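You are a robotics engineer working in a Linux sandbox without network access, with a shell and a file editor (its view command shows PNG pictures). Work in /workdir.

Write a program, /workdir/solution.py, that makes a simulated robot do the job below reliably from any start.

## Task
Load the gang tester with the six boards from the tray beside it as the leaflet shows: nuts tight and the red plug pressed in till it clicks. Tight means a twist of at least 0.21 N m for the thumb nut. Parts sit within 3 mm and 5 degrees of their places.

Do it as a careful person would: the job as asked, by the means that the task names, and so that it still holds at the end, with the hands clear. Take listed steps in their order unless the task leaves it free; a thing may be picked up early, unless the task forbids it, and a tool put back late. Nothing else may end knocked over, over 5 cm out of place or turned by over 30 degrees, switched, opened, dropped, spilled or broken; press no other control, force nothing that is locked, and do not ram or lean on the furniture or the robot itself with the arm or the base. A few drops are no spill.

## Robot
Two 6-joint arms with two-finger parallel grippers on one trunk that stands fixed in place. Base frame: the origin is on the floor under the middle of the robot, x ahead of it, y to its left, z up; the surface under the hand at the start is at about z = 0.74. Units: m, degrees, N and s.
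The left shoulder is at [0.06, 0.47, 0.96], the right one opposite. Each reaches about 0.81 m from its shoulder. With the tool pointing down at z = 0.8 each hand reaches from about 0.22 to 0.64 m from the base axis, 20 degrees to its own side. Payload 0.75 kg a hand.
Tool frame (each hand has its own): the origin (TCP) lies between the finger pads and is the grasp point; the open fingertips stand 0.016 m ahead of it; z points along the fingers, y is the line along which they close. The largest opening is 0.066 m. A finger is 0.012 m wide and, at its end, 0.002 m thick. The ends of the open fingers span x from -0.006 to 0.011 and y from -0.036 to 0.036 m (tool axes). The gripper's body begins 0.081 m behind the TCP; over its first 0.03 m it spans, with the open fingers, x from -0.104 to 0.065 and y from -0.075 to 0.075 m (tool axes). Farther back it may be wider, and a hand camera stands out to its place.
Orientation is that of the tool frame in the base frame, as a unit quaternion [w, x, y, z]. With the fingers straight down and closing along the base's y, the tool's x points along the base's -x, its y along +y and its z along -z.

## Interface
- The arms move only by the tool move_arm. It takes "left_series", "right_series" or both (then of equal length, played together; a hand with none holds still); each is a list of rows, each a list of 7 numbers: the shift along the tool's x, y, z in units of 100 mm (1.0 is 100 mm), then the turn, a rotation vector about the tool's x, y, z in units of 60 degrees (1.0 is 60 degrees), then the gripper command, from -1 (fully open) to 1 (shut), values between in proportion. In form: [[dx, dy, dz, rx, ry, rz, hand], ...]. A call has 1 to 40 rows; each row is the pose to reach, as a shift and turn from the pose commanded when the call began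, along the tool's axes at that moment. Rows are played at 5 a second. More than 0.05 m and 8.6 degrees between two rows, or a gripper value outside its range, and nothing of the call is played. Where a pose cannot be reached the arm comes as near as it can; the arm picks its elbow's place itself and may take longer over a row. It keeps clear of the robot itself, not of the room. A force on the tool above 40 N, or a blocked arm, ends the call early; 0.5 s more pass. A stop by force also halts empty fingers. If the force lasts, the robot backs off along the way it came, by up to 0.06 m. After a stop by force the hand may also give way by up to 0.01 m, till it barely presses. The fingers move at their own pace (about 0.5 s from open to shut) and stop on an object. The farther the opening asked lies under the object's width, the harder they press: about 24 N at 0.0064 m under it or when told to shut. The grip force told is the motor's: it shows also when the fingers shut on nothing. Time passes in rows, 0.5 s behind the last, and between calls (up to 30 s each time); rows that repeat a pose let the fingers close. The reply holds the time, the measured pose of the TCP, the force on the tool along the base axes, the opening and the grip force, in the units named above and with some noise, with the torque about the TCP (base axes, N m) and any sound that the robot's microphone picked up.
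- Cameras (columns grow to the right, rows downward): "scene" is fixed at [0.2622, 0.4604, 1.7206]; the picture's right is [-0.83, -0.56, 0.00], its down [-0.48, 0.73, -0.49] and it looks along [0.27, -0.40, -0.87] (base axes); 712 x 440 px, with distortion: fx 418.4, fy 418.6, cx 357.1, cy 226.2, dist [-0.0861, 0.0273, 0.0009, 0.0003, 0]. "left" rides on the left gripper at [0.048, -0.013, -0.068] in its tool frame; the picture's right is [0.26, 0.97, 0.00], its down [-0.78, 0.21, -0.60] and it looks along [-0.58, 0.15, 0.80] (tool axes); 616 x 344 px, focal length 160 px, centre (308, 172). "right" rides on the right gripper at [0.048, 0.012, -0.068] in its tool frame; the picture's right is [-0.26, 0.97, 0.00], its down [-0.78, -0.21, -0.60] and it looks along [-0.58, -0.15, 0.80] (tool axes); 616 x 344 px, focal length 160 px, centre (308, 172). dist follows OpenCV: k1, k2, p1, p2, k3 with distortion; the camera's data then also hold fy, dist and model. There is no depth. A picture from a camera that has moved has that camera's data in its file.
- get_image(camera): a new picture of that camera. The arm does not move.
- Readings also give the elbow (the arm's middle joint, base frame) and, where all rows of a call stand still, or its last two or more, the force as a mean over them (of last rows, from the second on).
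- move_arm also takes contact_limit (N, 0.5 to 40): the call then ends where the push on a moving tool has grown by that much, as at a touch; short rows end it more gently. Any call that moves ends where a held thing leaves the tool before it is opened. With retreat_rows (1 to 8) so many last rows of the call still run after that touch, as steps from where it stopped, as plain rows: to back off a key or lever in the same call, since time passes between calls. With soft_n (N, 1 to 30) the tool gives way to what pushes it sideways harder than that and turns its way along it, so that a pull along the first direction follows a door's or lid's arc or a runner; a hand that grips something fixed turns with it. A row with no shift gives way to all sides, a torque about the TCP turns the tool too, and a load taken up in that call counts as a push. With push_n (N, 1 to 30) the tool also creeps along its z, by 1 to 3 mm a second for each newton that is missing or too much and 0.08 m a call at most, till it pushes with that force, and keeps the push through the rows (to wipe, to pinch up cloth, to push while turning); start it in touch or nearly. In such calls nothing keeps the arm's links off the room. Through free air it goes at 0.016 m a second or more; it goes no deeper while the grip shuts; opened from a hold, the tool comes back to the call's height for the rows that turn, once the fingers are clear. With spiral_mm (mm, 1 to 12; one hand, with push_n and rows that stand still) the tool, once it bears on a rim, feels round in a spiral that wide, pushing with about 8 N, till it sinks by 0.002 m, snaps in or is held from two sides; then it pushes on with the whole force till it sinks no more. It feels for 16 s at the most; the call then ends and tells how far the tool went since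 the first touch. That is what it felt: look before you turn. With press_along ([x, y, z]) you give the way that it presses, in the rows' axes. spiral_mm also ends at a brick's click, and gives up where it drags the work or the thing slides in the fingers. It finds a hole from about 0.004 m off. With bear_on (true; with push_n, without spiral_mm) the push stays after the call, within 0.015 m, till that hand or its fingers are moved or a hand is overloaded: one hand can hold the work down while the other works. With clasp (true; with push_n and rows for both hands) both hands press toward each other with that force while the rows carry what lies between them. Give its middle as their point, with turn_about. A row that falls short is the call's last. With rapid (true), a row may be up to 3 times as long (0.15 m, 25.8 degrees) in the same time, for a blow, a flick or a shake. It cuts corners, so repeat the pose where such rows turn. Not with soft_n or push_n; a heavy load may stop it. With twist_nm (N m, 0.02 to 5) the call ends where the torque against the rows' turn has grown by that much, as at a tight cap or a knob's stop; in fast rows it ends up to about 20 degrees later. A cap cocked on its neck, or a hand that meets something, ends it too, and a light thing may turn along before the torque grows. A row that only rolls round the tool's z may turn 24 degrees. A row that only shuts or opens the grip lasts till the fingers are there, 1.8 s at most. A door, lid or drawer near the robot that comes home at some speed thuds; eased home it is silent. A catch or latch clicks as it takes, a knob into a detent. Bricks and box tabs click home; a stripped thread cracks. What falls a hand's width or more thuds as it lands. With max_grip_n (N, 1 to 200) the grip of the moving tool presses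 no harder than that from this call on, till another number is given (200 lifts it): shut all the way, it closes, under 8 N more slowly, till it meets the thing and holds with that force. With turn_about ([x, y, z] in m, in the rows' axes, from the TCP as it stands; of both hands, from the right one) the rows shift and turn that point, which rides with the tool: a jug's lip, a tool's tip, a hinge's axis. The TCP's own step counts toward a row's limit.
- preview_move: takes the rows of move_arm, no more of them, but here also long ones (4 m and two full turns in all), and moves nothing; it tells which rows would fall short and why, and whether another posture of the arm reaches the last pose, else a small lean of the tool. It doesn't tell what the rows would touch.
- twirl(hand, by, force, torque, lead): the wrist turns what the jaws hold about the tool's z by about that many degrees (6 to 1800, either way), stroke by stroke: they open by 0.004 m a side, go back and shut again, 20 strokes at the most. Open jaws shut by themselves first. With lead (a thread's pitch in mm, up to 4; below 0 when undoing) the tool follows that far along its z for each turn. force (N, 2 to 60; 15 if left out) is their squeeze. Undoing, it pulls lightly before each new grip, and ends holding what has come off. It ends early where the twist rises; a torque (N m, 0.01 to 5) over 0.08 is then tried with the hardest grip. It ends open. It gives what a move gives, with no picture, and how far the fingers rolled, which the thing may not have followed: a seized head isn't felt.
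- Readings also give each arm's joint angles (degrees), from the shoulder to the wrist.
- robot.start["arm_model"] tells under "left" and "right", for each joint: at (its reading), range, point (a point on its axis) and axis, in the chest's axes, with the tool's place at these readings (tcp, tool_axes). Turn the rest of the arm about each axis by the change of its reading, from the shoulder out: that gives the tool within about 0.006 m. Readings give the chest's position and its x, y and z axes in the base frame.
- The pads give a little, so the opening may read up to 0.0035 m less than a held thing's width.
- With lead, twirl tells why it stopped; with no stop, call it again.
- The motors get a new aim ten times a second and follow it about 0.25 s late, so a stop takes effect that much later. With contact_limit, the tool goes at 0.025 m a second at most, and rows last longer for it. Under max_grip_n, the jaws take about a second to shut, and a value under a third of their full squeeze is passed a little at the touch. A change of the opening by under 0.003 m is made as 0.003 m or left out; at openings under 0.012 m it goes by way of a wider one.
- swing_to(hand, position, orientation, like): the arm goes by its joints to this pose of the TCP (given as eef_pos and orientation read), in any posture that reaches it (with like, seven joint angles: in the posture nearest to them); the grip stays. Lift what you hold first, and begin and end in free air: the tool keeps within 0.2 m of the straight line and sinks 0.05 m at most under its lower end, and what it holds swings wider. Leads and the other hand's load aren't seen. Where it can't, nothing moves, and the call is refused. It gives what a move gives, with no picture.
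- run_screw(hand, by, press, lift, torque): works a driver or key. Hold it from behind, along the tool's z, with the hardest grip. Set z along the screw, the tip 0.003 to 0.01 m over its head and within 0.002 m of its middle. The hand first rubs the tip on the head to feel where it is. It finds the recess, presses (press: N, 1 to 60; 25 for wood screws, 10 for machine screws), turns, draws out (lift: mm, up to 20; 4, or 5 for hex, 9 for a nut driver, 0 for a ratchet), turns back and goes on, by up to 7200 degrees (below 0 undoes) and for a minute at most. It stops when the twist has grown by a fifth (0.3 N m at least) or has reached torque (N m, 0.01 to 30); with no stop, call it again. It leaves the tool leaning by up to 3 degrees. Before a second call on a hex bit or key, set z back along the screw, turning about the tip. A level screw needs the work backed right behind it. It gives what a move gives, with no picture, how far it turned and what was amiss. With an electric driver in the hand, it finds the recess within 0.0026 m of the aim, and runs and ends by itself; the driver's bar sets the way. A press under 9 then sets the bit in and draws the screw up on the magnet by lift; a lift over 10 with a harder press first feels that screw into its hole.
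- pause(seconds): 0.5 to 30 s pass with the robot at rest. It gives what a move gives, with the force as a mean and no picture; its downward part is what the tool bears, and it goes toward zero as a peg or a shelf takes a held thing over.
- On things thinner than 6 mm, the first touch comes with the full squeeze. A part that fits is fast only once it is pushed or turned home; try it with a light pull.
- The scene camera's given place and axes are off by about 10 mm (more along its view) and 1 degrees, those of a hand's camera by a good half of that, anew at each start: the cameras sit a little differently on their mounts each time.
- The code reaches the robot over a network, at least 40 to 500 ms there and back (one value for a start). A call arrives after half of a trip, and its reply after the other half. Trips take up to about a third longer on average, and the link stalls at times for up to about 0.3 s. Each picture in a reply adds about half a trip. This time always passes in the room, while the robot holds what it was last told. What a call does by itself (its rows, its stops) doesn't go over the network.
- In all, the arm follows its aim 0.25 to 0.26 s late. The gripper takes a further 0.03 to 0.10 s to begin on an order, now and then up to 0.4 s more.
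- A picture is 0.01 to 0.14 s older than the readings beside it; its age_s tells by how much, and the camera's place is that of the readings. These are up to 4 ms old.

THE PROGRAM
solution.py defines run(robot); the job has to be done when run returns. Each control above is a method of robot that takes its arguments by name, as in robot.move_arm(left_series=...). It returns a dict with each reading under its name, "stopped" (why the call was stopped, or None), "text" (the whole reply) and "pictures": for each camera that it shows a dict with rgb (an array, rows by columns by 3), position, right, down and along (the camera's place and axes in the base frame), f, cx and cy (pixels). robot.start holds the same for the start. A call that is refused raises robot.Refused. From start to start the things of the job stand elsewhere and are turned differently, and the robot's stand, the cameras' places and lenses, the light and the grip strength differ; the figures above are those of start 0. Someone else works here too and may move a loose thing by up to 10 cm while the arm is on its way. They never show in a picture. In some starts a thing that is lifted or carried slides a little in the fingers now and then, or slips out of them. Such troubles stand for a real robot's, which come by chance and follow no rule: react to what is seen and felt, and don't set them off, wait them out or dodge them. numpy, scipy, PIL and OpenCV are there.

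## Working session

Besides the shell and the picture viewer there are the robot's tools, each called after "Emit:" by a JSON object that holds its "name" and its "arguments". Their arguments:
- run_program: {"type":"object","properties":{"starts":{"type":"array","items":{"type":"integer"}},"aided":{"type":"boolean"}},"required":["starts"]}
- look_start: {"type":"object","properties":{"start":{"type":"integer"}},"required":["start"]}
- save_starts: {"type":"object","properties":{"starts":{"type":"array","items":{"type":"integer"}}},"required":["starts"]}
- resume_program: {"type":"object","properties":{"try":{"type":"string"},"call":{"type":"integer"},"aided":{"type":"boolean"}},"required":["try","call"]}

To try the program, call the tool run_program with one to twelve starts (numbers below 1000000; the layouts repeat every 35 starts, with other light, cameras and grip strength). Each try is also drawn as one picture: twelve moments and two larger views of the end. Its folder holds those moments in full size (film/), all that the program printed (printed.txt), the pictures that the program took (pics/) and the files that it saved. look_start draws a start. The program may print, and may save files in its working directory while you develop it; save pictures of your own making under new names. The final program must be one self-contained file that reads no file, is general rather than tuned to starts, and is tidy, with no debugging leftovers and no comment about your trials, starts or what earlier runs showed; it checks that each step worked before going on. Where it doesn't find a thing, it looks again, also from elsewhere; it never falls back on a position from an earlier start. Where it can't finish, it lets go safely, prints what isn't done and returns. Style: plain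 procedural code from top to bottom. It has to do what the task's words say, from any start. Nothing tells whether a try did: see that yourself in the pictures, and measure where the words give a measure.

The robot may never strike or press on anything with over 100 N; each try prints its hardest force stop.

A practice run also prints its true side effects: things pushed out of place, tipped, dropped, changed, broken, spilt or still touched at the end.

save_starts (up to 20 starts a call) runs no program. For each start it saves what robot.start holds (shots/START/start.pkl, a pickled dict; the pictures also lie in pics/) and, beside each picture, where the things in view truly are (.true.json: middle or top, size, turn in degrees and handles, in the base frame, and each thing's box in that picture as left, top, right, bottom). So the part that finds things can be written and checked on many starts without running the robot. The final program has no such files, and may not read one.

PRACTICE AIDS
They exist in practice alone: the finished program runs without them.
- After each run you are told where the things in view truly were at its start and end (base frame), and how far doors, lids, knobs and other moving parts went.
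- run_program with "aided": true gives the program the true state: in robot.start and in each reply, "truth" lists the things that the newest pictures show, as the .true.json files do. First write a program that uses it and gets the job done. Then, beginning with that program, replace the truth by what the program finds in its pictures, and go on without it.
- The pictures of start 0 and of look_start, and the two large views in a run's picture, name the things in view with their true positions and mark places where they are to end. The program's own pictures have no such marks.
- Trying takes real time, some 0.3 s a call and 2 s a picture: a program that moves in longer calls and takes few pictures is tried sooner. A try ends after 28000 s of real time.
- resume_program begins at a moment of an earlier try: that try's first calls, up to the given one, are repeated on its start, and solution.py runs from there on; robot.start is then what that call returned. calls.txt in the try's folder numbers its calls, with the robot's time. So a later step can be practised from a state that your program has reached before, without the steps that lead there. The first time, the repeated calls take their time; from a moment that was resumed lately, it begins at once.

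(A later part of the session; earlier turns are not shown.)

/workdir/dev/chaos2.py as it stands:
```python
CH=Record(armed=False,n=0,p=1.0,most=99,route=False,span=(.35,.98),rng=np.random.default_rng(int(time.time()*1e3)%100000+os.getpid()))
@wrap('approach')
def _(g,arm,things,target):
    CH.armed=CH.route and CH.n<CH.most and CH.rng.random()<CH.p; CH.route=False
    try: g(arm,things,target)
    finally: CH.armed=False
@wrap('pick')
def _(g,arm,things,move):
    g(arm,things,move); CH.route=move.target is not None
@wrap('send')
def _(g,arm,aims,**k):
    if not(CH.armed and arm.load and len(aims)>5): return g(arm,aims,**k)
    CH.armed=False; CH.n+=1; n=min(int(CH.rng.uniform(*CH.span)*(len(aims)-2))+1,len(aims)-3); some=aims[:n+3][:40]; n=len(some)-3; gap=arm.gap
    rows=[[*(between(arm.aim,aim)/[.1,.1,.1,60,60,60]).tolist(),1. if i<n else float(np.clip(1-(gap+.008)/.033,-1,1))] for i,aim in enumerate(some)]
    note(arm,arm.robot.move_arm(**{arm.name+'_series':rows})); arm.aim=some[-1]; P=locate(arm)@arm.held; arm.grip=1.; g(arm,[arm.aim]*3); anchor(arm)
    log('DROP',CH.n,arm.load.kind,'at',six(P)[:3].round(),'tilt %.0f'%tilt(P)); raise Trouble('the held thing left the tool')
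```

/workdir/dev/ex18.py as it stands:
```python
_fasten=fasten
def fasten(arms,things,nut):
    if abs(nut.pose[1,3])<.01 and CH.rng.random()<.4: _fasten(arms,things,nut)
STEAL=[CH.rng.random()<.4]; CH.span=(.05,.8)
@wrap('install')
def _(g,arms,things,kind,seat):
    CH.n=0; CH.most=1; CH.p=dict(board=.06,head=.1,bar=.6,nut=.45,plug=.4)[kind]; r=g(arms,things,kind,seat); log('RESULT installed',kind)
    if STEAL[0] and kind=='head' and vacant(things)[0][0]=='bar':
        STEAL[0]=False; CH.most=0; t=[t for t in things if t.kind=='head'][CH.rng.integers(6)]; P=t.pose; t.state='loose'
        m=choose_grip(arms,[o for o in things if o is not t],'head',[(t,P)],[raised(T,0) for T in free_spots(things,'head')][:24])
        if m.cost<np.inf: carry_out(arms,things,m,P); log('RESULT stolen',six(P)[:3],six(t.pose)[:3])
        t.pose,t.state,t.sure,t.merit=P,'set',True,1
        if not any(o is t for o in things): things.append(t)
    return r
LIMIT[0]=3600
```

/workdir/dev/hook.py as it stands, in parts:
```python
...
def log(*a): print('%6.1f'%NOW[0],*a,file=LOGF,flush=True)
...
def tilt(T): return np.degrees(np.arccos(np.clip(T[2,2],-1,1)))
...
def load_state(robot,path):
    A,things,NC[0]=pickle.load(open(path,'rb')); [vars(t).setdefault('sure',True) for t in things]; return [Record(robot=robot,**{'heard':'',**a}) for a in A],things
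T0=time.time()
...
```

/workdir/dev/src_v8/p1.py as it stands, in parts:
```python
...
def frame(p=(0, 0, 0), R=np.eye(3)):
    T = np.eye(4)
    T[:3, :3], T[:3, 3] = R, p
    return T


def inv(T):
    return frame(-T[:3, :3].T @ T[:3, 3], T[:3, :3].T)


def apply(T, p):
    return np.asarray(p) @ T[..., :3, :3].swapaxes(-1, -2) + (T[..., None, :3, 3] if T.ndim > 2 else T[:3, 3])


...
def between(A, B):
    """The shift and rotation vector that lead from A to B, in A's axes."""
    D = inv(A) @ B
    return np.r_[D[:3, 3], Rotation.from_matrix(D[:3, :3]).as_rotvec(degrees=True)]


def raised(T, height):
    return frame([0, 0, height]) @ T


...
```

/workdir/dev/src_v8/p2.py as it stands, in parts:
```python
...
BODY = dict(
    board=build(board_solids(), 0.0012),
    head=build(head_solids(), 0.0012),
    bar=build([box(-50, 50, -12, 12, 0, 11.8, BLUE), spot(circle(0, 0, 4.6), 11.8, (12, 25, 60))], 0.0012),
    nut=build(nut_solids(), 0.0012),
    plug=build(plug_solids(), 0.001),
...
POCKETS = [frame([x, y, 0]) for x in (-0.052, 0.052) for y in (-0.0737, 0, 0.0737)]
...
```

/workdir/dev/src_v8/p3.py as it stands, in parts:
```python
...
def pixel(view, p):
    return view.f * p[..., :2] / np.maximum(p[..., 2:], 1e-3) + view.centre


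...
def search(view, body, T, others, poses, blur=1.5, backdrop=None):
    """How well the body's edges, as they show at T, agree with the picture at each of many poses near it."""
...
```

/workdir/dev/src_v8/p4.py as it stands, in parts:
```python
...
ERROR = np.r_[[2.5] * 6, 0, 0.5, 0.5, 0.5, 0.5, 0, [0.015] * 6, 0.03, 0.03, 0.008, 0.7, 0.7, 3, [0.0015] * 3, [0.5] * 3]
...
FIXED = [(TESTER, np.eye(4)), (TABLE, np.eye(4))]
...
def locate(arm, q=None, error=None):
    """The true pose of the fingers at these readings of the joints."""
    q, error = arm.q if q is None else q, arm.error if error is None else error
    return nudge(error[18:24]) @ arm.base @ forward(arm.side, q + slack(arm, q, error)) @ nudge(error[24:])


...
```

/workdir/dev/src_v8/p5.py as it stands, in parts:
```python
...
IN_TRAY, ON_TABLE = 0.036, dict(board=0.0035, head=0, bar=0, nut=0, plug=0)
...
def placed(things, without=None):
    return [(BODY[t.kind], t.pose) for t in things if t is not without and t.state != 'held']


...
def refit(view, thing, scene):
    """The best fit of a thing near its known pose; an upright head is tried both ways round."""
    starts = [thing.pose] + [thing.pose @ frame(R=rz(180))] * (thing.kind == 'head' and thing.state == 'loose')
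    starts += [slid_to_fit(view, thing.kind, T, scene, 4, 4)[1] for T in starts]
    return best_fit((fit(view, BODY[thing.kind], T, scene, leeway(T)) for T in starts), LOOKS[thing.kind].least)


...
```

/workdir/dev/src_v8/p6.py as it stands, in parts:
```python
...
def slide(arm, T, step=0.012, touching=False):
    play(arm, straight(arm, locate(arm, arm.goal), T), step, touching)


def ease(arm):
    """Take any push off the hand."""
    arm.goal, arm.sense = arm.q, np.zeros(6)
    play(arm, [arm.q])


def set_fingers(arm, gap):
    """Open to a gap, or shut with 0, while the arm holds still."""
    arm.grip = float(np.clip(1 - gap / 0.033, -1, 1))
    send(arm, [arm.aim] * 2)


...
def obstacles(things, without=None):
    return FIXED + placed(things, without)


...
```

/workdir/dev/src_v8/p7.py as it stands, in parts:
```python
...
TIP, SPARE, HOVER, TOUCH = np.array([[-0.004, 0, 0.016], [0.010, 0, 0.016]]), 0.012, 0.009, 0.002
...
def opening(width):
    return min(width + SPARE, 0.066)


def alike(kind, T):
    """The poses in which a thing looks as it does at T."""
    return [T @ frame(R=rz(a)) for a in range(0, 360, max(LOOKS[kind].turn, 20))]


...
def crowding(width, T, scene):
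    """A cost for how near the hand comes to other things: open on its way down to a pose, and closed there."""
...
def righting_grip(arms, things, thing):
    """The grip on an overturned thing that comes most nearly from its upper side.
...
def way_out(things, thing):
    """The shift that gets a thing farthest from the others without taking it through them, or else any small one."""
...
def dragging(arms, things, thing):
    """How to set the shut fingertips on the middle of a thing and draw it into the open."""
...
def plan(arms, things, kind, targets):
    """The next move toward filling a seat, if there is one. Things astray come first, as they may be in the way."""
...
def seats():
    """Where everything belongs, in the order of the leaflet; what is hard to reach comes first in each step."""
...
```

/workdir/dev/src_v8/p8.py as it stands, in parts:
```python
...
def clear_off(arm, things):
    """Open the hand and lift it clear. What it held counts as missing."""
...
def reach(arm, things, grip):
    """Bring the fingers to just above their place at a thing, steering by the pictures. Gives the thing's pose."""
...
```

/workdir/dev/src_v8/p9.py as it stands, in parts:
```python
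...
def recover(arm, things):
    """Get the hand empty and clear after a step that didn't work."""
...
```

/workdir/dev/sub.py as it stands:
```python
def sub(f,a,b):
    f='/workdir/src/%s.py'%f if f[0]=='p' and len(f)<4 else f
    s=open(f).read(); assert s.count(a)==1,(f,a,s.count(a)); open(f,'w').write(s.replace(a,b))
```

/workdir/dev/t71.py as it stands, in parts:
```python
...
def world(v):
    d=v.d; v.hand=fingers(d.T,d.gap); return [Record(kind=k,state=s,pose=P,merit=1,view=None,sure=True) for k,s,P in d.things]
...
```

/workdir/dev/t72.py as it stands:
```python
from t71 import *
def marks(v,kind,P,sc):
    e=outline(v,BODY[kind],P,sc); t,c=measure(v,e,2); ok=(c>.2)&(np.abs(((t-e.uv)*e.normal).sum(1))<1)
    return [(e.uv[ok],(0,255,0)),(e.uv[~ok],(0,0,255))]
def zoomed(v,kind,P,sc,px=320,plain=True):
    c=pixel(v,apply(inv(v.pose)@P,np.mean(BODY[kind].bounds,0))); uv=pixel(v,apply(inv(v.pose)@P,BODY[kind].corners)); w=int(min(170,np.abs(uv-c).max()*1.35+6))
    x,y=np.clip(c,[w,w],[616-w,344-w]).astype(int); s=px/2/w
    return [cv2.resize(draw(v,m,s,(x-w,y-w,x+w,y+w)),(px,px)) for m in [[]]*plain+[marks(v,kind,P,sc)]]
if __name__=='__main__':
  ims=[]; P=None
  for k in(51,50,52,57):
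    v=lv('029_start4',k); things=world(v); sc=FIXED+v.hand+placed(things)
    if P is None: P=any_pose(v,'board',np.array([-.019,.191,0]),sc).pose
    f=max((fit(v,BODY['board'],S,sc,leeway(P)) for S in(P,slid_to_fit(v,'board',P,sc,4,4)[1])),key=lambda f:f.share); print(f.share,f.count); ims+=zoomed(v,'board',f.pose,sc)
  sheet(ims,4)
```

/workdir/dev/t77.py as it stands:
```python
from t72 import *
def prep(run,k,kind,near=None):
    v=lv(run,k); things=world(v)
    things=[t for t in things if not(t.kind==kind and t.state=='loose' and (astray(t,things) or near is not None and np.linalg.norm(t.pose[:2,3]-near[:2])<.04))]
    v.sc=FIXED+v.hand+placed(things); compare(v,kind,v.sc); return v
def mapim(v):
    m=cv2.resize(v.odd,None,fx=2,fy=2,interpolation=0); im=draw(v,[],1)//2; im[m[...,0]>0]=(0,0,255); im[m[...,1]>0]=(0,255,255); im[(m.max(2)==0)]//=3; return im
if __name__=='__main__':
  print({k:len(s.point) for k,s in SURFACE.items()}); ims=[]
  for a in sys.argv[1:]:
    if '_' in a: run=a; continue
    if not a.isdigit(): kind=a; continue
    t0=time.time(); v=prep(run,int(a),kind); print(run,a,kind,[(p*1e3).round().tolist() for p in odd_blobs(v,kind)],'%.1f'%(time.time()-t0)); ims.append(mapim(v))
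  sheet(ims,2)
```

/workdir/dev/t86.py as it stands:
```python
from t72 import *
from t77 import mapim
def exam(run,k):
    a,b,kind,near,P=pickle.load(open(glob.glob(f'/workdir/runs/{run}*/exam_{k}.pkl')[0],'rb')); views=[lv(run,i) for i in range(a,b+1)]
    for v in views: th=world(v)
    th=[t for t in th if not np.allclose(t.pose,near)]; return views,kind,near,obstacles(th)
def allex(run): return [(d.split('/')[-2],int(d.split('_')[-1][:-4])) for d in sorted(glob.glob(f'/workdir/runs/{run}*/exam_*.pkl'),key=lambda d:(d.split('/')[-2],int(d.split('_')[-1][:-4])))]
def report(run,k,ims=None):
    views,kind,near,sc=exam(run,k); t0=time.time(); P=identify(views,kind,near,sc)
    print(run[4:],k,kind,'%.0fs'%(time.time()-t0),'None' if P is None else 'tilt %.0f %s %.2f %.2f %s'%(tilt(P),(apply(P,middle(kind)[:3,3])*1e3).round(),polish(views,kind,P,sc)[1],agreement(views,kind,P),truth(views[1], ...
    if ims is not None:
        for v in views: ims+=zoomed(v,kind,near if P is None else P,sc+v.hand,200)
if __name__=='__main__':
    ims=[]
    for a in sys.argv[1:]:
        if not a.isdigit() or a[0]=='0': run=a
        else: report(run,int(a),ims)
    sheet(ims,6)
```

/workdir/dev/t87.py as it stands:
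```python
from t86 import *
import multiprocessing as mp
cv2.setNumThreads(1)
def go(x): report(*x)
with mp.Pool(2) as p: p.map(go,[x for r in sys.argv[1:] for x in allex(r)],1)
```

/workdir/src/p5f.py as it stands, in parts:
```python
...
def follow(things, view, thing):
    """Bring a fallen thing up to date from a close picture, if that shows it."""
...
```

View /workdir/v/n.png

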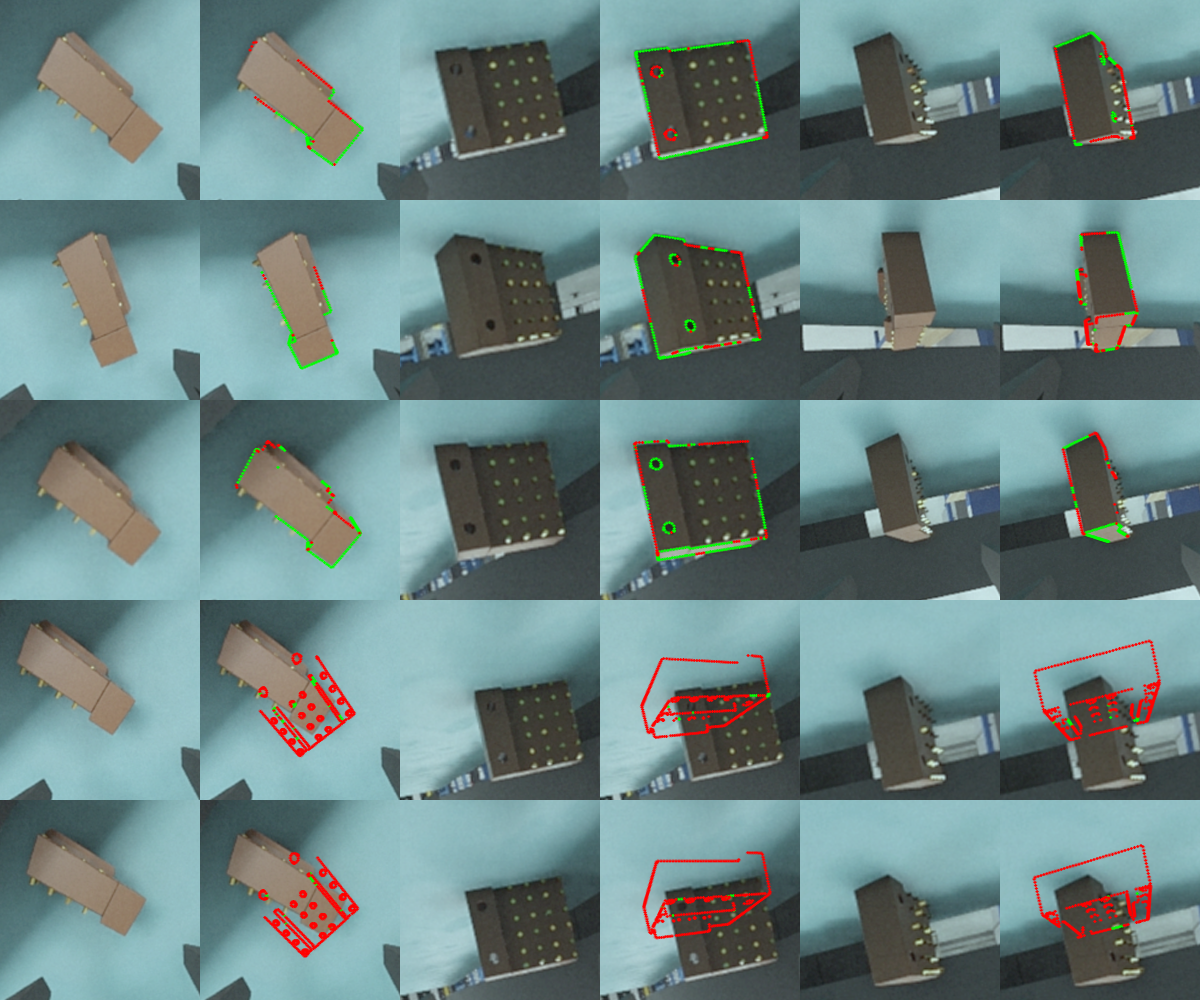

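```bash
cd /workdir/dev; cat > t115.py <<'E'
from t86 import *
for k in (137,165,195):
    views,kind,near,sc=exam('036_start43',k)
    for v in views:
        c=np.array([-.3385,-.1142,.022]) if k>150 else np.array([-.3235,-.1152,.022])
        uv=pixel(v,apply(inv(v.pose),c[None]))[0].astype(int)
        p=v.rgb[uv[1]-4:uv[1]+5,uv[0]-4:uv[0]+5].reshape(-1,3); m=np.median(p,0); print(k,m,(m/m[1]).round(2))
E
python t115.py; sed -n 1,140p ../src/p3.py
```

```text
137 [125. 102.  81.] [1.23 1.   0.79]
137 [36. 35. 28.] [1.03 1.   0.8 ]
137 [43. 40. 33.] [1.08 1.   0.82]
165 [129. 109.  89.] [1.18 1.   0.82]
165 [33. 33. 26.] [1.   1.   0.79]
165 [44. 43. 35.] [1.02 1.   0.81]
195 [122. 104.  85.] [1.17 1.   0.82]
195 [33. 31. 26.] [1.06 1.   0.84]
195 [45. 42. 35.] [1.07 1.   0.83]


# ---------------------------------------------------------------- fitting bodies to pictures

def pixel(view, p):
    return view.f * p[..., :2] / np.maximum(p[..., 2:], 1e-3) + view.centre


def rays(view, uv):
    return unit(np.c_[(np.asarray(uv, float) - view.centre) / view.f, np.ones(len(uv))])


def inside(view, uv, margin=2):
    h, w = view.rgb.shape[:2]
    return (uv[..., 0] > margin) & (uv[..., 0] < w - 1 - margin) & (uv[..., 1] > margin) & (uv[..., 1] < h - 1 - margin)


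def sample(image, uv):
    flat = uv.reshape(-1, 2).astype(np.float32)
    grid = np.pad(flat, ((0, -len(flat) % 256 + 256), (0, 0))).reshape(-1, 256, 2)
    out = cv2.remap(image, grid, None, cv2.INTER_LINEAR, borderMode=cv2.BORDER_REPLICATE)
    return out.reshape(grid.shape[0] * 256, -1)[:len(flat)].reshape(*uv.shape[:-1], *image.shape[2:])


def cast(view, scene, uv):
    """What each pixel's ray meets first: distance, body, solid and shaded colour."""
    sight = rays(view, uv)
    axis = unit(sight.sum(0))
    spread = np.arccos(np.clip((sight @ axis).min(initial=1), -1, 1))
    depth, owner, solid = np.full(len(uv), 9.0), np.full(len(uv), -1), np.full(len(uv), -1)
    colour = np.zeros((len(uv), 3))
    for k, (body, T) in enumerate(scene):
        local = inv(T) @ view.pose
        eye = local[:3, 3]
        c = (body.centre - eye) @ local[:3, :3]
        far = np.linalg.norm(c, axis=1)
        near = np.flatnonzero((far < body.radius) | (np.arccos(np.clip(c @ axis / far, -1, 1))
                                                     < spread + np.arcsin(np.minimum(body.radius / far, 1))))
        r, s = np.nonzero(far[near] ** 2 - np.maximum(sight @ c[near].T, 0) ** 2 < body.radius[near] ** 2)
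        if not len(r):
            continue
        s, planes = near[s], body.planes
        rate = np.einsum('nfk,nk->nf', planes[s, :, :3], sight[r] @ local[:3, :3].T) + 1e-12
        t = -(planes[..., :3] @ eye + planes[..., 3])[s] / rate
        entering = np.where(rate < 0, t, -9)
        face, first = entering.argmax(1), entering.max(1)
        hit = np.flatnonzero((first > 0) & (first < np.where(rate > 0, t, 9).min(1)) & (first < depth[r]))
        hit = hit[np.argsort(-first[hit])]
        r, s = r[hit], s[hit]
        depth[r], owner[r], solid[r] = first[hit], k, s
        colour[r] = body.colour[s] * (0.72 + 0.28 * planes[s, face[hit], :3] @ T[2, :3])[:, None]
    return depth, owner, solid, colour


def outline(view, body, T, others, backdrop=None, most=1000):
    """The visible edge samples of a body, each with the step in colour that is expected across it."""
    to_camera = inv(view.pose) @ T
    sight = inv(to_camera)[:3, 3] - body.point
    front1, front2 = (body.n1 * sight).sum(1) > 0, (body.n2 * sight).sum(1) > 0
    sharp = (body.n1 * body.n2).sum(1) < 0.8
    p = apply(to_camera, body.point)
    uv = pixel(view, p)
    keep = np.flatnonzero(((front1 != front2) | (front1 & sharp)) & (p[:, 2] > 0.015) & inside(view, uv))
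    keep = keep[np.linspace(0, len(keep) - 1, min(len(keep), 2 * most)).astype(int)]
    p, uv = p[keep], uv[keep]
    normal = unit(pixel(view, p + 1e-4 * body.tangent[keep] @ to_camera[:3, :3].T) - uv) @ [[0, 1], [-1, 0]]
    found = cast(view, [(body, T)] + others, np.vstack([uv + k * normal for k in (-0.6, 0.6, -1.6, 1.6)]))
    depth, owner, solid, colour = (np.stack(np.split(a, 4)) for a in found)
    distance = np.linalg.norm(p, axis=1)
    own = (owner == 0) & (solid == body.solid[keep])
    intricate = np.array([False] + [other is not TABLE and other is not BODY['tray'] for other, _ in others] + [False])
    hidden = (depth < distance + np.where(intricate[owner], 0.007, -0.008)) & ~own
    if backdrop is not None:
        colour[owner < 0], owner[owner < 0] = backdrop, 0
    step = colour[3] - colour[2]
    contrast = np.linalg.norm(step, axis=1)
    good = ((own & (depth > distance - 0.006))[:2].any(0) & ~hidden.any(0) & (owner >= 0).all(0)
            & (contrast > 30) & ((step * (colour[1] - colour[0])).sum(1) > 0.3 * contrast ** 2))
    return Record(point=body.point[keep[good]], uv=uv[good], normal=normal[good], step=step[good])


def measure(view, edges, span):
    """Where each edge sample truly lies along its normal, and how clearly it shows."""
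    k = np.arange(-span - 2, span + 3)
    line = edges.uv[:, None] + k[:, None] * edges.normal[:, None]
    side = (edges.normal @ [[0, 1], [-1, 0]])[:, None]
    profile = np.einsum('nkc,nc->nk', sum(sample(view.rgb, line + a * side) for a in (-1, 0, 1)) / 3, unit(edges.step))
    g = (profile[:, 2:] - profile[:, :-2]) / np.linalg.norm(edges.step, axis=1)[:, None]
    peak = (g[:, 1:-1] >= g[:, 2:]) & (g[:, 1:-1] > g[:, :-2])
    merit = np.clip(g[:, 1:-1], 0, 0.7) * peak * np.exp(-0.5 * (k[2:-2] / (span + 0.5)) ** 2)
    i, n = merit.argmax(1) + 1, np.arange(len(g))
    a, b, c = g[n, i - 1], g[n, i], g[n, i + 1]
    shift = k[i + 1] + np.clip((c - a) / np.maximum(4 * b - 2 * a - 2 * c, 1e-6), -0.5, 0.5)
    return edges.uv + shift[:, None] * edges.normal, np.clip((merit.max(1) - 0.1) / 0.3, 0, 1)


def fit(view, body, T, others, sigma, spans=(5, 3, 2), prior=None, backdrop=None):
    """Slide a body, held to a prior pose by sigma, till its edges lie on those of the picture.

    Gives the pose, the share of its edge samples that were found, their count, and the information in them.
    """
    prior, stiff = T if prior is None else prior, 1 / np.square(sigma)
    for span in spans:
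        edges = outline(view, body, T, others, backdrop)
        if len(edges.uv) < 12:
            return Record(pose=T, share=0.0, count=0, info=np.zeros((6, 6)))
        target, clear = measure(view, edges, span)
        for scale in span * np.array([1, 0.6, 0.4, 0.3]):
            to_camera = inv(view.pose) @ T
            p = apply(to_camera, edges.point)
            miss = ((pixel(view, p) - target) * edges.normal).sum(1)
            across = np.c_[edges.normal, -(edges.normal * p[:, :2]).sum(1) / p[:, 2]]
            pull = across * view.f / p[:, 2:] @ to_camera[:3, :3]
            J = np.c_[pull, np.radians(np.cross(edges.point, pull))]
            weight = clear / (1 + (miss / scale) ** 2) ** 2
            info = J.T @ (J * weight[:, None])
            T = T @ nudge(-np.linalg.solve(info + np.diag(stiff), J.T @ (weight * miss) + stiff * between(prior, T)))
    return Record(pose=T, share=np.mean((clear > 0.2) & (np.abs(miss) < 1)), count=len(miss), info=info)


def best_fit(fits, enough=1):
    """The fit with the largest share of its edges found; fewer samples than enough count against it."""
    return max(fits, key=lambda f: f.share * min(f.count, enough))


def search(view, body, T, others, poses, blur=1.5, backdrop=None):
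    """How well the body's edges, as they show at T, agree with the picture at each of many poses near it."""
    edges = outline(view, body, T, others, backdrop, most=300)
    if len(edges.uv) < 12:
        return np.zeros(len(poses))
    if blur not in view.slopes:
        soft = cv2.GaussianBlur(view.rgb, (0, 0), blur)
        view.slopes[blur] = [cv2.Sobel(soft, -1, dx, 1 - dx, scale=blur * 0.3) for dx in (1, 0)]
    want = edges.step / (edges.step ** 2).sum(1)[:, None]
    merits = []
    for some in np.array_split(np.asarray(poses), len(poses) // 300 + 1):
        uv = pixel(view, apply(inv(view.pose) @ some, edges.point))
        g = sum((sample(slope, uv) * want).sum(2) * n for slope, n in zip(view.slopes[blur], edges.normal.T))
        merits.append((np.clip(g, -0.2, 0.6) * inside(view, uv)).mean(1))
    return np.concatenate(merits)
```

```bash
cd /workdir/dev; python - <<'E'
from sub import sub
sub('p5',"head=(r > 1.08 * g) & (g > 0.55 * r) & (g > 1.1 * b),","head=((r > 1.08 * g) | (g < 70) & (r > 1.19 * b)) & (g > 0.55 * r) & (g > 1.1 * b),")
E
python t86.py 036_start43 137 154 162 165 195 214 243; time python t87.py 036 > /tmp/ex036.txt; wc -l /tmp/ex036.txt; grep -c None /tmp/ex036.txt; grep -h EXAM ../runs/036*/log.txt | grep -c " None "
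```

```text
start43 137 head 5s tilt 91 [-323. -116.   24.] 0.73 0.55 TRUE off [ 0. -1.  2.] t90
start43 154 head 5s tilt 88 [-324. -116.   24.] 0.70 0.76 TRUE off [-0. -1.  2.] t90
start43 162 head 5s tilt 89 [-340. -114.   24.] 0.75 0.49 TRUE off [-2.  0.  2.] t90
start43 165 head 5s tilt 91 [-340. -113.   26.] 0.69 0.45 TRUE off [-1.  1.  4.] t90
start43 195 head 5s tilt 91 [-339. -115.   23.] 0.67 0.46 TRUE off [-0. -1.  1.] t90
start43 214 head 5s tilt 88 [-340. -116.   22.] 0.65 0.47 TRUE off [-1. -1.  0.] t90
start43 243 head 5s tilt 87 [-340. -114.   23.] 0.71 0.37 TRUE off [-1. -0.  1.] t90
80 /tmp/ex036.txt
7
13
real	2m56.353s
user	5m43.689s
sys	0m3.742s
```

```bash
cd /workdir/dev; python - <<'E'
import re,glob
old={}
for f in glob.glob('/workdir/runs/036*/log.txt'):
    for l in open(f):
        if 'EXAM' in l:
            k=re.search(r'EXAM v(\d+)',l).group(1); m=re.search(r"'tilt (\d+)'",l); t=re.search(r'TRUE.* t(\d+)',l)
            old[(f.split('/')[-2][4:],k)]=(m and int(m.group(1)),t and int(t.group(1)))
for l in sorted(open('/tmp/ex036.txt')):
    w=l.split(); o=old[(w[0],w[1])]; n=None if 'None' in l else int(w[5])
    if (n is None)!=(o[0] is None) or n is not None and abs(n-o[0])>15: print(l.strip(),'| was',o)
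E
grep None /tmp/ex036.txt
```

```text
start41 188 bar 2s tilt 4 [  28. -220.   15.] 0.58 0.73 TRUE off [ 1. -0.  4.] t150 | was (30, 150)
start43 137 head 6s tilt 91 [-323. -116.   24.] 0.71 0.55 TRUE off [ 0. -1.  2.] t90 | was (None, 90)
start43 162 head 6s tilt 89 [-340. -114.   24.] 0.75 0.48 TRUE off [-1.  0.  2.] t90 | was (None, 90)
start43 165 head 6s tilt 87 [-341. -113.   25.] 0.69 0.39 TRUE off [-2.  2.  3.] t90 | was (None, 90)
start43 195 head 6s tilt 90 [-339. -115.   23.] 0.70 0.47 TRUE off [-0. -1.  1.] t90 | was (None, 90)
start43 214 head 6s tilt 90 [-339. -116.   23.] 0.64 0.50 TRUE off [-0. -2.  1.] t90 | was (None, 90)
start43 243 head 5s tilt 91 [-339. -115.   23.] 0.70 0.41 TRUE off [-1. -1.  1.] t90 | was (None, 90)
start40 66 board 8s None
start41 39 board 4s None
start41 28 board 8s None
start42 145 head 10s None
start50 83 board 7s None
start50 86 board 8s None
start50 188 head 10s None
```

```bash
cd /workdir/dev; python - <<'E'
from sub import sub
# tray placed by the board at hand
sub('p7','''def best_source(arm, things, G, width, sources):''','''def surroundings(things, thing):
    """The obstacles round a thing. A board that lies in a pocket tells best just where the tray is."""
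    scene = obstacles(things, thing)
    for k, (body, T) in enumerate(scene):
        for pocket in POCKETS if body is BODY['tray'] and thing and thing.kind == 'board' else ():
            off = thing.pose[:3, 3] - apply(T @ pocket, [0, 0, IN_TRAY])
            if np.linalg.norm(off) < 0.007:
                scene[k] = (body, frame(off) @ T)
    return scene


def best_source(arm, things, G, width, sources):''')
sub('p7',"cost += crowding(width, raised(S @ G, TOUCH), obstacles(things, thing))","cost += crowding(width, raised(S @ G, TOUCH), surroundings(things, thing))")
sub('p8',"raised(source @ grip.G, TOUCH), obstacles(things, thing)) == np.inf:","raised(source @ grip.G, TOUCH), surroundings(things, thing)) == np.inf:")
# back off from a thing laid at a tilt
sub('p8','''    ease(arm)
    clear_off(arm, things)


def fit_in''','''    ease(arm)
    set_fingers(arm, opening(arm.gap))
    slide(arm, locate(arm) @ frame([0, 0, -0.025]))
    clear_off(arm, things)


def fit_in''')
# drag
sub('p8','''    """Draw a thing along under the fingertips."""
''','''    """Draw a thing along under the fingertips."""
    move.thing.state = 'fallen'
''')
# taboo
sub('p7','''    """A cost for working at a pose and above it, by the joints' nearness to their limits; infinite if out of reach."""
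''','''    """A cost for working at a pose and above it: for joints near their limits, and for having failed there before."""
''')
sub('p7','''    return max(0, 44 - q[:, 2].min()) ** 2 / 30 + max(0, q[:, 1].max() - 66) + max(0, np.abs(q[:, 5]).max() - 160) / 10
''','''    failures = (np.abs(arm.failed - T) < [0.2, 0.2, 0.2, 0.015]).all((1, 2)).sum()
    return (max(0, 44 - q[:, 2].min()) ** 2 / 30 + max(0, q[:, 1].max() - 66)
            + max(0, np.abs(q[:, 5]).max() - 160) / 10 + 1.5 * failures)
''')
sub('p8',"grip=-1.0, load=None, held=None, heard='',\n","grip=-1.0, load=None, held=None, heard='',\n                 failed=np.zeros((0, 4, 4)),\n")
sub('p9','''        recover(arm, things)
        thing.sure = False
''','''        recover(arm, things)
        thing.sure, arm.failed = False, np.r_[arm.failed, [move.source @ move.G]]
''')
# way out
sub('p7','''            if room < least or not (-0.27 < T[0, 3] < 0.13 and abs(T[1, 3]) < 0.48):
                break
            merit = room - 0.1 * length - 0.05 * T[0, 3] + 0.02 * abs(T[:2, 2] @ direction)
''','''            if room < least:
                break
            too_far = max(0, -0.27 - T[0, 3], T[0, 3] - 0.13, abs(T[1, 3]) - 0.46)
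            merit = room - 0.1 * length - 0.05 * T[0, 3] + 0.02 * abs(T[:2, 2] @ direction) - 3 * too_far
''')
sub('p7',"product(arms, range(0, 360, 30), (0, 15, 30), (0, 180)):","product(arms, range(0, 360, 30), (0, 15, 30, 45), (0, 180)):")
E
grep -n -A6 "^def connect" ../src/p8.py; cat t110.py; grep -n "load_state" hook.py; grep -n "def world" -A12 t72.py
```

```text
11:def connect(robot, name, side):
12-    arm = Record(robot=robot, name=name, side=side, grip=-1.0, load=None, held=None, heard='',
13-                 failed=np.zeros((0, 4, 4)),
14-                 base=None, error=np.zeros(len(ERROR)), doubt=np.diag(ERROR ** 2),
15-                 seen_at=np.zeros(6), balance=np.ones(3, np.float32))
16-    note(arm, robot.start)
17-    anchor(arm)
from t86 import *
def desc(o):
    if o is None or o.cost==np.inf: return None
    if o.width<0: return 'DRAG %s c%.1f by %s'%(o.arm.name[0],o.cost,(o.shift*1e3).round())
    if o.target is None: return 'RIGHT %s c%.1f hand %.0f w%.0f'%(o.arm.name[0],o.cost,180-tilt(o.source@o.G),o.width*1e3)
    return 'ROUTE %s c%.1f'%(o.arm.name[0],o.cost)
for a in sys.argv[1:]:
    if '_' in a: run=a; continue
    k=int(a); A,_,_=pickle.load(open(f'/workdir/runs/{run}/state_12.pkl','rb')); arms=[Record(**a) for a in A]
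    a,b,kind,near,P=pickle.load(open(f'/workdir/runs/{run}/exam_{k}.pkl','rb')); v=lv(run,b); th=[t for t in world(v) if not np.allclose(t.pose,near)]
    t=Record(kind=kind,state='fallen',pose=near if P is None else P,merit=1,sure=True,view=None); th.append(t); t0=time.time()
    vp=viewpoints(arms,th,t); print(run,k,kind,(t.pose[:3,3]*1e3).round(),'views',[(c.arm.name[0],c.way.round(1).tolist(),round(c.cost,2)) for c in vp],'%.0fs'%(time.time()-t0))
    if P is None: continue
    t0=time.time(); g=righting_grip(arms,th,t); print('   tilt %.0f'%tilt(P),desc(g),'%.0fs'%(time.time()-t0))
    if g.cost<np.inf:
        arm=g.arm; arm.load,arm.held,arm.gap,t.state=t,inv(g.G),g.width,'held'
        try: L=laying(arm,th); print('   laying',(L[:3,3]*1e3).round(),'tilt %.0f hand %.0f'%(tilt(L),180-tilt(L@g.G)))
        except Trouble as e: print('  ',e)
110:def load_state(robot,path):
152:        path=find_state(robot,pattern); arms,things=load_state(robot,path); first=int(path.split('_')[-1][:-4]); NOW[0]=robot.start['t']
```

```bash
cd /workdir/dev; python - <<'E'
from sub import sub
sub('p8',"""grip=-1.0, load=None, held=None, heard='',
                 failed=np.zeros((0, 4, 4)),
                 base=None, error=np.zeros(len(ERROR)), doubt=np.diag(ERROR ** 2),
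                 seen_at=np.zeros(6), balance=np.ones(3, np.float32))""","""grip=-1.0, load=None, held=None, heard='',
                 base=None, error=np.zeros(len(ERROR)), doubt=np.diag(ERROR ** 2),
                 seen_at=np.zeros(6), balance=np.ones(3, np.float32), failed=np.zeros((0, 4, 4)))""")
sub('hook.py',"**{'heard':'',**a}","**{'heard':'','failed':np.zeros((0,4,4)),**a}")
E
cat > t116.py <<'E'
from t86 import *
import multiprocessing as mp
cv2.setNumThreads(1)
def desc(o):
    if o is None or o.cost==np.inf: return None
    if o.width<0: return 'DRAG %s c%.1f by %s'%(o.arm.name[0],o.cost,(o.shift*1e3).round())
    if o.target is None: return 'RIGHT %s c%.1f hand %.0f w%.0f'%(o.arm.name[0],o.cost,180-tilt(o.source@o.G),o.width*1e3)
    z=o.G[:3,2]; return '%s%.1f p%.0f%s'%(o.arm.name[0],o.cost,np.degrees(np.arctan2(z[0],-z[2])),' relay' if o.target[2,3]<.02 else '')
def load(f):
    A,th,_=pickle.load(open(f,'rb')); return [Record(**{'failed':np.zeros((0,4,4)),**a}) for a in A],th
def go(d):
    out=[]
    for st in range(6):
        arms,th=load(f'{d}/state_{st}.pkl'); kind,seat=seats()[st]; out.append(str(desc(plan(arms,th,kind,alike(kind,seat)))))
    print(d.split('/')[-1],' | '.join(out),flush=True)
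if __name__=='__main__':
    with mp.Pool(2) as p: p.map(go,sorted(glob.glob('/workdir/runs/03[3-6]*')),1)
E
time python t116.py
```

```text
033_start12 l2.4 p-3 relay | l4.1 p-39 | l3.3 p3 relay | l2.8 p-9 | l3.4 p3 relay | l3.4 p3 relay
033_start13 l2.4 p-3 relay | l2.5 p-6 relay | l3.3 p3 relay | l2.8 p-9 | l3.4 p3 relay | l3.4 p-3 relay
033_start14 l2.5 p-6 relay | l4.1 p-39 | l3.5 p6 relay | l2.8 p-9 | l3.5 p6 relay | l3.5 p-6 relay
033_start17 l2.4 p-3 relay | l2.8 p0 relay | l3.4 p3 relay | l2.6 p-6 | l3.4 p-3 relay | l3.6 p6 relay
033_start9 l2.3 p-3 relay | l3.8 p3 relay | l2.6 p-3 relay | l2.5 p-6 | l3.3 p0 relay | l3.3 p0 relay
033_start4 l2.7 p-9 relay | l3.1 p0 relay | l3.7 p6 relay | l2.8 p-9 | l3.7 p-3 relay | l3.7 p9 relay
035_start18 l2.5 p-6 relay | l2.5 p6 relay | l3.9 p12 relay | l2.8 p-9 | l3.5 p-6 relay | l3.5 p-6 relay
035_start19 l2.5 p-6 relay | l2.7 p-3 relay | l3.5 p-3 relay | l2.8 p-9 | l3.5 p-3 relay | l3.6 p0 relay
035_start20 l2.5 p-3 relay | l4.1 p-39 | l3.9 p12 relay | l2.8 p-9 | l3.4 p3 relay | l3.4 p-3 relay
035_start21 l2.5 p-6 relay | l2.5 p6 relay | l3.7 p9 relay | l3.0 p-9 | l3.5 p-6 relay | l3.5 p-6 relay
035_start22 l2.6 p9 relay | l2.7 p-6 relay | l3.6 p6 relay | l2.8 p-9 | l3.6 p6 relay | l3.6 p-6 relay
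035_start23 l2.4 p-3 relay | l2.5 p6 relay | l3.8 p9 relay | l2.8 p-9 | l3.3 p-3 relay | l3.3 p-3 relay
035_start24 l2.5 p-3 relay | l2.9 p6 relay | l3.5 p-3 relay | l2.7 p-6 | l3.5 p-6 relay | l3.5 p6 relay
035_start37 l2.4 p0 relay | l4.5 p-36 | l3.8 p12 relay | l2.8 p-9 | l3.3 p0 relay | l3.3 p0 relay
036_start38 l2.4 p0 relay | l3.5 p6 relay | l2.5 p-6 relay | l3.0 p-12 | l3.2 p0 relay | l3.2 p0 relay
036_start40 l2.5 p-3 relay | l2.4 p-3 relay | l4.0 p15 relay | l3.1 p-12 | l3.4 p3 relay | l3.4 p-3 relay
036_start41 l2.5 p-3 relay | l4.1 p-39 | l3.4 p-3 relay | l2.8 p-9 | l3.4 p-3 relay | l3.5 p-3 relay
036_start42 l2.4 p-3 relay | l4.3 p-42 | l4.0 p15 relay | l3.0 p-12 | l3.3 p-3 relay | l3.3 p-3 relay
036_start43 l2.5 p-3 relay | l3.9 p-36 | l3.4 p3 relay | l2.5 p-6 | l3.4 p-3 relay | l3.4 p-3 relay
036_start45 l2.6 p-6 relay | l3.8 p6 relay | l3.0 p0 relay | l2.8 p-9 | l3.6 p0 relay | l3.9 p0 relay
036_start46 l2.7 p-6 relay | l3.0 p0 relay | l3.5 p6 relay | l2.8 p-9 | l3.6 p-3 relay | l3.7 p6 relay
036_start50 l2.6 p6 relay | l2.5 p-6 relay | l3.6 p-6 relay | l2.8 p-9 | l3.6 p-6 relay | l3.6 p-6 relaymultiprocessing.pool.RemoteTraceback: 
"""
Traceback (most recent call last):
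  File "/workdir/dev/t116.py", line 14, in go
    arms,th=load(f'{d}/state_{st}.pkl'); kind,seat=seats()[st]; out.append(str(desc(plan(arms,th,kind,alike(kind,seat)))))
            ~~~~^^^^^^^^^^^^^^^^^^^^^^^
  File "/workdir/dev/t116.py", line 10, in load
    A,th,_=pickle.load(open(f,'rb')); return [Record(**{'failed':np.zeros((0,4,4)),**a}) for a in A],th
                       ~~~~^^^^^^^^
FileNotFoundError: [Errno 2] No such file or directory: '/workdir/runs/034_start18/state_0.pkl'
"""

The above exception was the direct cause of the following exception:

Traceback (most recent call last):
  File "/workdir/dev/t116.py", line 17, in <module>
    with mp.Pool(2) as p: p.map(go,sorted(glob.glob('/workdir/runs/03[3-6]*')),1)
                          ~~~~~^^^^^^^^^^^^^^^^^^^^^^^^^^^^^^^^^^^^^^^^^^^^^^^^^^
FileNotFoundError: [Errno 2] No such file or directory: '/workdir/runs/034_start18/state_0.pkl'

real	2m58.690s
user	5m49.200s
sys	0m0.122s
```

```bash
cd /workdir/dev; cat > t117.py <<'E'
from t116 import *
for a in sys.argv[1:]:
    if '_' in a: run=a; continue
    k=int(a); arms,_=load(f'/workdir/runs/{run}/state_6.pkl')
    a,b,kind,near,P=pickle.load(open(f'/workdir/runs/{run}/exam_{k}.pkl','rb')); v=lv(run,b); th=[t for t in world(v) if not np.allclose(t.pose,near)]
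    t=Record(kind=kind,state='fallen',pose=P,merit=1,sure=True,view=None); th.append(t); t0=time.time()
    m=dragging(arms,th,t)
    print(run,k,kind,(P[:3,3]*1e3).round(),'tilt %.0f'%tilt(P),desc(righting_grip(arms,th,t)),desc(m),m.cost<9e9 and '%.0f'%(180-tilt(m.source@m.G)),way_out(th,t)*1e3,'%.0fs'%(time.time()-t0))
E
grep EXAM ../runs/036_start40/log.txt | tail -2 | cut -c1-130;  grep EXAM ../runs/036_start50/log.txt | tail -2| cut -c1-130; ls ../start0/pics
```

```text
1248.1 EXAM v184 head [-210.  109.   -0.] apart [49, 60, 109] (array([-209.,  109.,   13.]), 'tilt 0', '0.86 0.84') TRUE [-209.5  
1430.7 EXAM v218 bar [ 184. -356.    3.] apart [49, 57, 79] (array([ 159., -352.,    5.]), 'tilt 0', '0.99 0.96') TRUE [ 157.5 -35
1884.5 EXAM v266 bar [142. -77.  14.] apart [27, 30, 30] (array([138., -96.,  40.]), 'tilt 46', '0.79 0.03') TRUE [136.5 -96.2  41
1945.1 EXAM v276 bar [145. -77.  10.] apart [30, 46, 20] (array([138., -96.,  40.]), 'tilt 47', '0.81 0.17') TRUE [136.5 -96.2  41
000_left.json
000_left.png
000_right.json
000_right.png
000_scene.json
000_scene.png
```

```bash
cd /workdir/dev; python t117.py 036_start43 154 036_start50 276; grep -n "DRAG" ../runs/036_start40/log.txt | head -3 | cut -c1-150; sed -n "$(grep -n DRAG ../runs/036_start40/log.txt | head -1 | cut -d: -f1),+14p" ../runs/036_start40/log.txt | cut -c1-170
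```

```text
036_start43 154 head [-320. -127.   23.] tilt 88 None DRAG r c0.0 by [ 57. -57.   0.] 0 [ 56.57 -56.57   0.  ] 1s
036_start50 276 bar [134. -96.  36.] tilt 47 None DRAG r c7.4 by [  0. -20.   0.] 45 [  0. -20.   0.] 1s
739:1584.1 PLAN bar DRAG r c1.0 from [  82. -203.   -0.] by [-20. -35.   0.] call 830 cpu 4.6
755:1610.4 PLAN bar DRAG r c1.1 from [  82. -203.    1.] by [-20. -35.   0.] call 843 cpu 4.5
770:1630.6 PLAN bar DRAG r c1.1 from [  82. -203.    1.] by [-20. -35.   0.] call 854 cpu 4.4
1584.1 PLAN bar DRAG r c1.0 from [  82. -203.   -0.] by [-20. -35.   0.] call 830 cpu 4.6
1594.4   travel l [-198.  427.  265.] err [ 1.  -1.   0.7  0.2 -0.1 -0.1] q [  16.  -17.  121.   -5.   62. -152.] cpu 0.1
1599.4   travel r [  73. -203.   66.] err [-1.7  0.9  1.4  0.1 -0.1 -0. ] q [  24.   59.   44.   -7.   67. -153.] cpu 0.1
1599.4   look 249 call 835 False [0. 0. 0.]
1599.4   update board0 head0 bar1 nut3 plug1  new [] gone [] cpu 0.1
1599.4 TROUBLE <run_path>.Trouble: a bar is not where it was
1601.2   fingers 12 ->12.0 moved [-0.  -1.  -1.4] F [-4.7 -1.8  1.8]
1605.1   fingers 66 ->66.0 moved [-0.2 -0.1  0.3] F [3.2 2.3 0.3]
1605.1 SURVEY
1605.1   look 250 call 839 True [0.1 0.5 0.2]
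1605.1   update board0 head0 bar1 nut3 plug1  new [('bar', [82.0, -203.0, 1.0, 172.0])] gone [] cpu 0.6
1605.1 SURVEY
1605.1   look 251 call 840 True [-0.1  0.   0. ]
1610.4   travel r [-104.  -78.  281.] err [ 1.7 -0.8 -0.1 -0.1  0.2 -0.2] q [  46.   14.   88.  -17.   46. -161.] cpu 0.1
1610.4   look 252 call 843 True [ 0.  -0.1 -0.2]
```

```bash
cd /workdir/dev; cat > t118.py <<'E'
from t116 import *
v=lv('036_start40',249); th=world(v)
t=min(th,key=lambda t:np.linalg.norm(t.pose[:3,3]-[.082,-.203,0])); print(t.kind,t.pose[:3,3]); t.state='fallen'; t.view=None; P=t.pose
f=refit(v,t,FIXED+v.hand+placed(th,t)); print(f.share,f.count)
follow(th,v,t); print(t.view is v,between(P,t.pose))
E
python t118.py; cd ..; ./mk.sh dev/hook.py dev/chaos2.py dev/ex18.py; cat mk.sh; awk 'length>120' src/*.py; cp -r src dev/src_v9
```

```text
bar [ 0.08 -0.2  -0.  ]
1.0 146
True [ 0.   -0.    0.   -0.02 -0.03  0.2 ]
#!/bin/sh
# mk.sh [extra files]: build solution.py from src (+ dev extras)
cat /workdir/src/p*.py "$@" > /workdir/solution.py; python -m py_compile /workdir/solution.py
```

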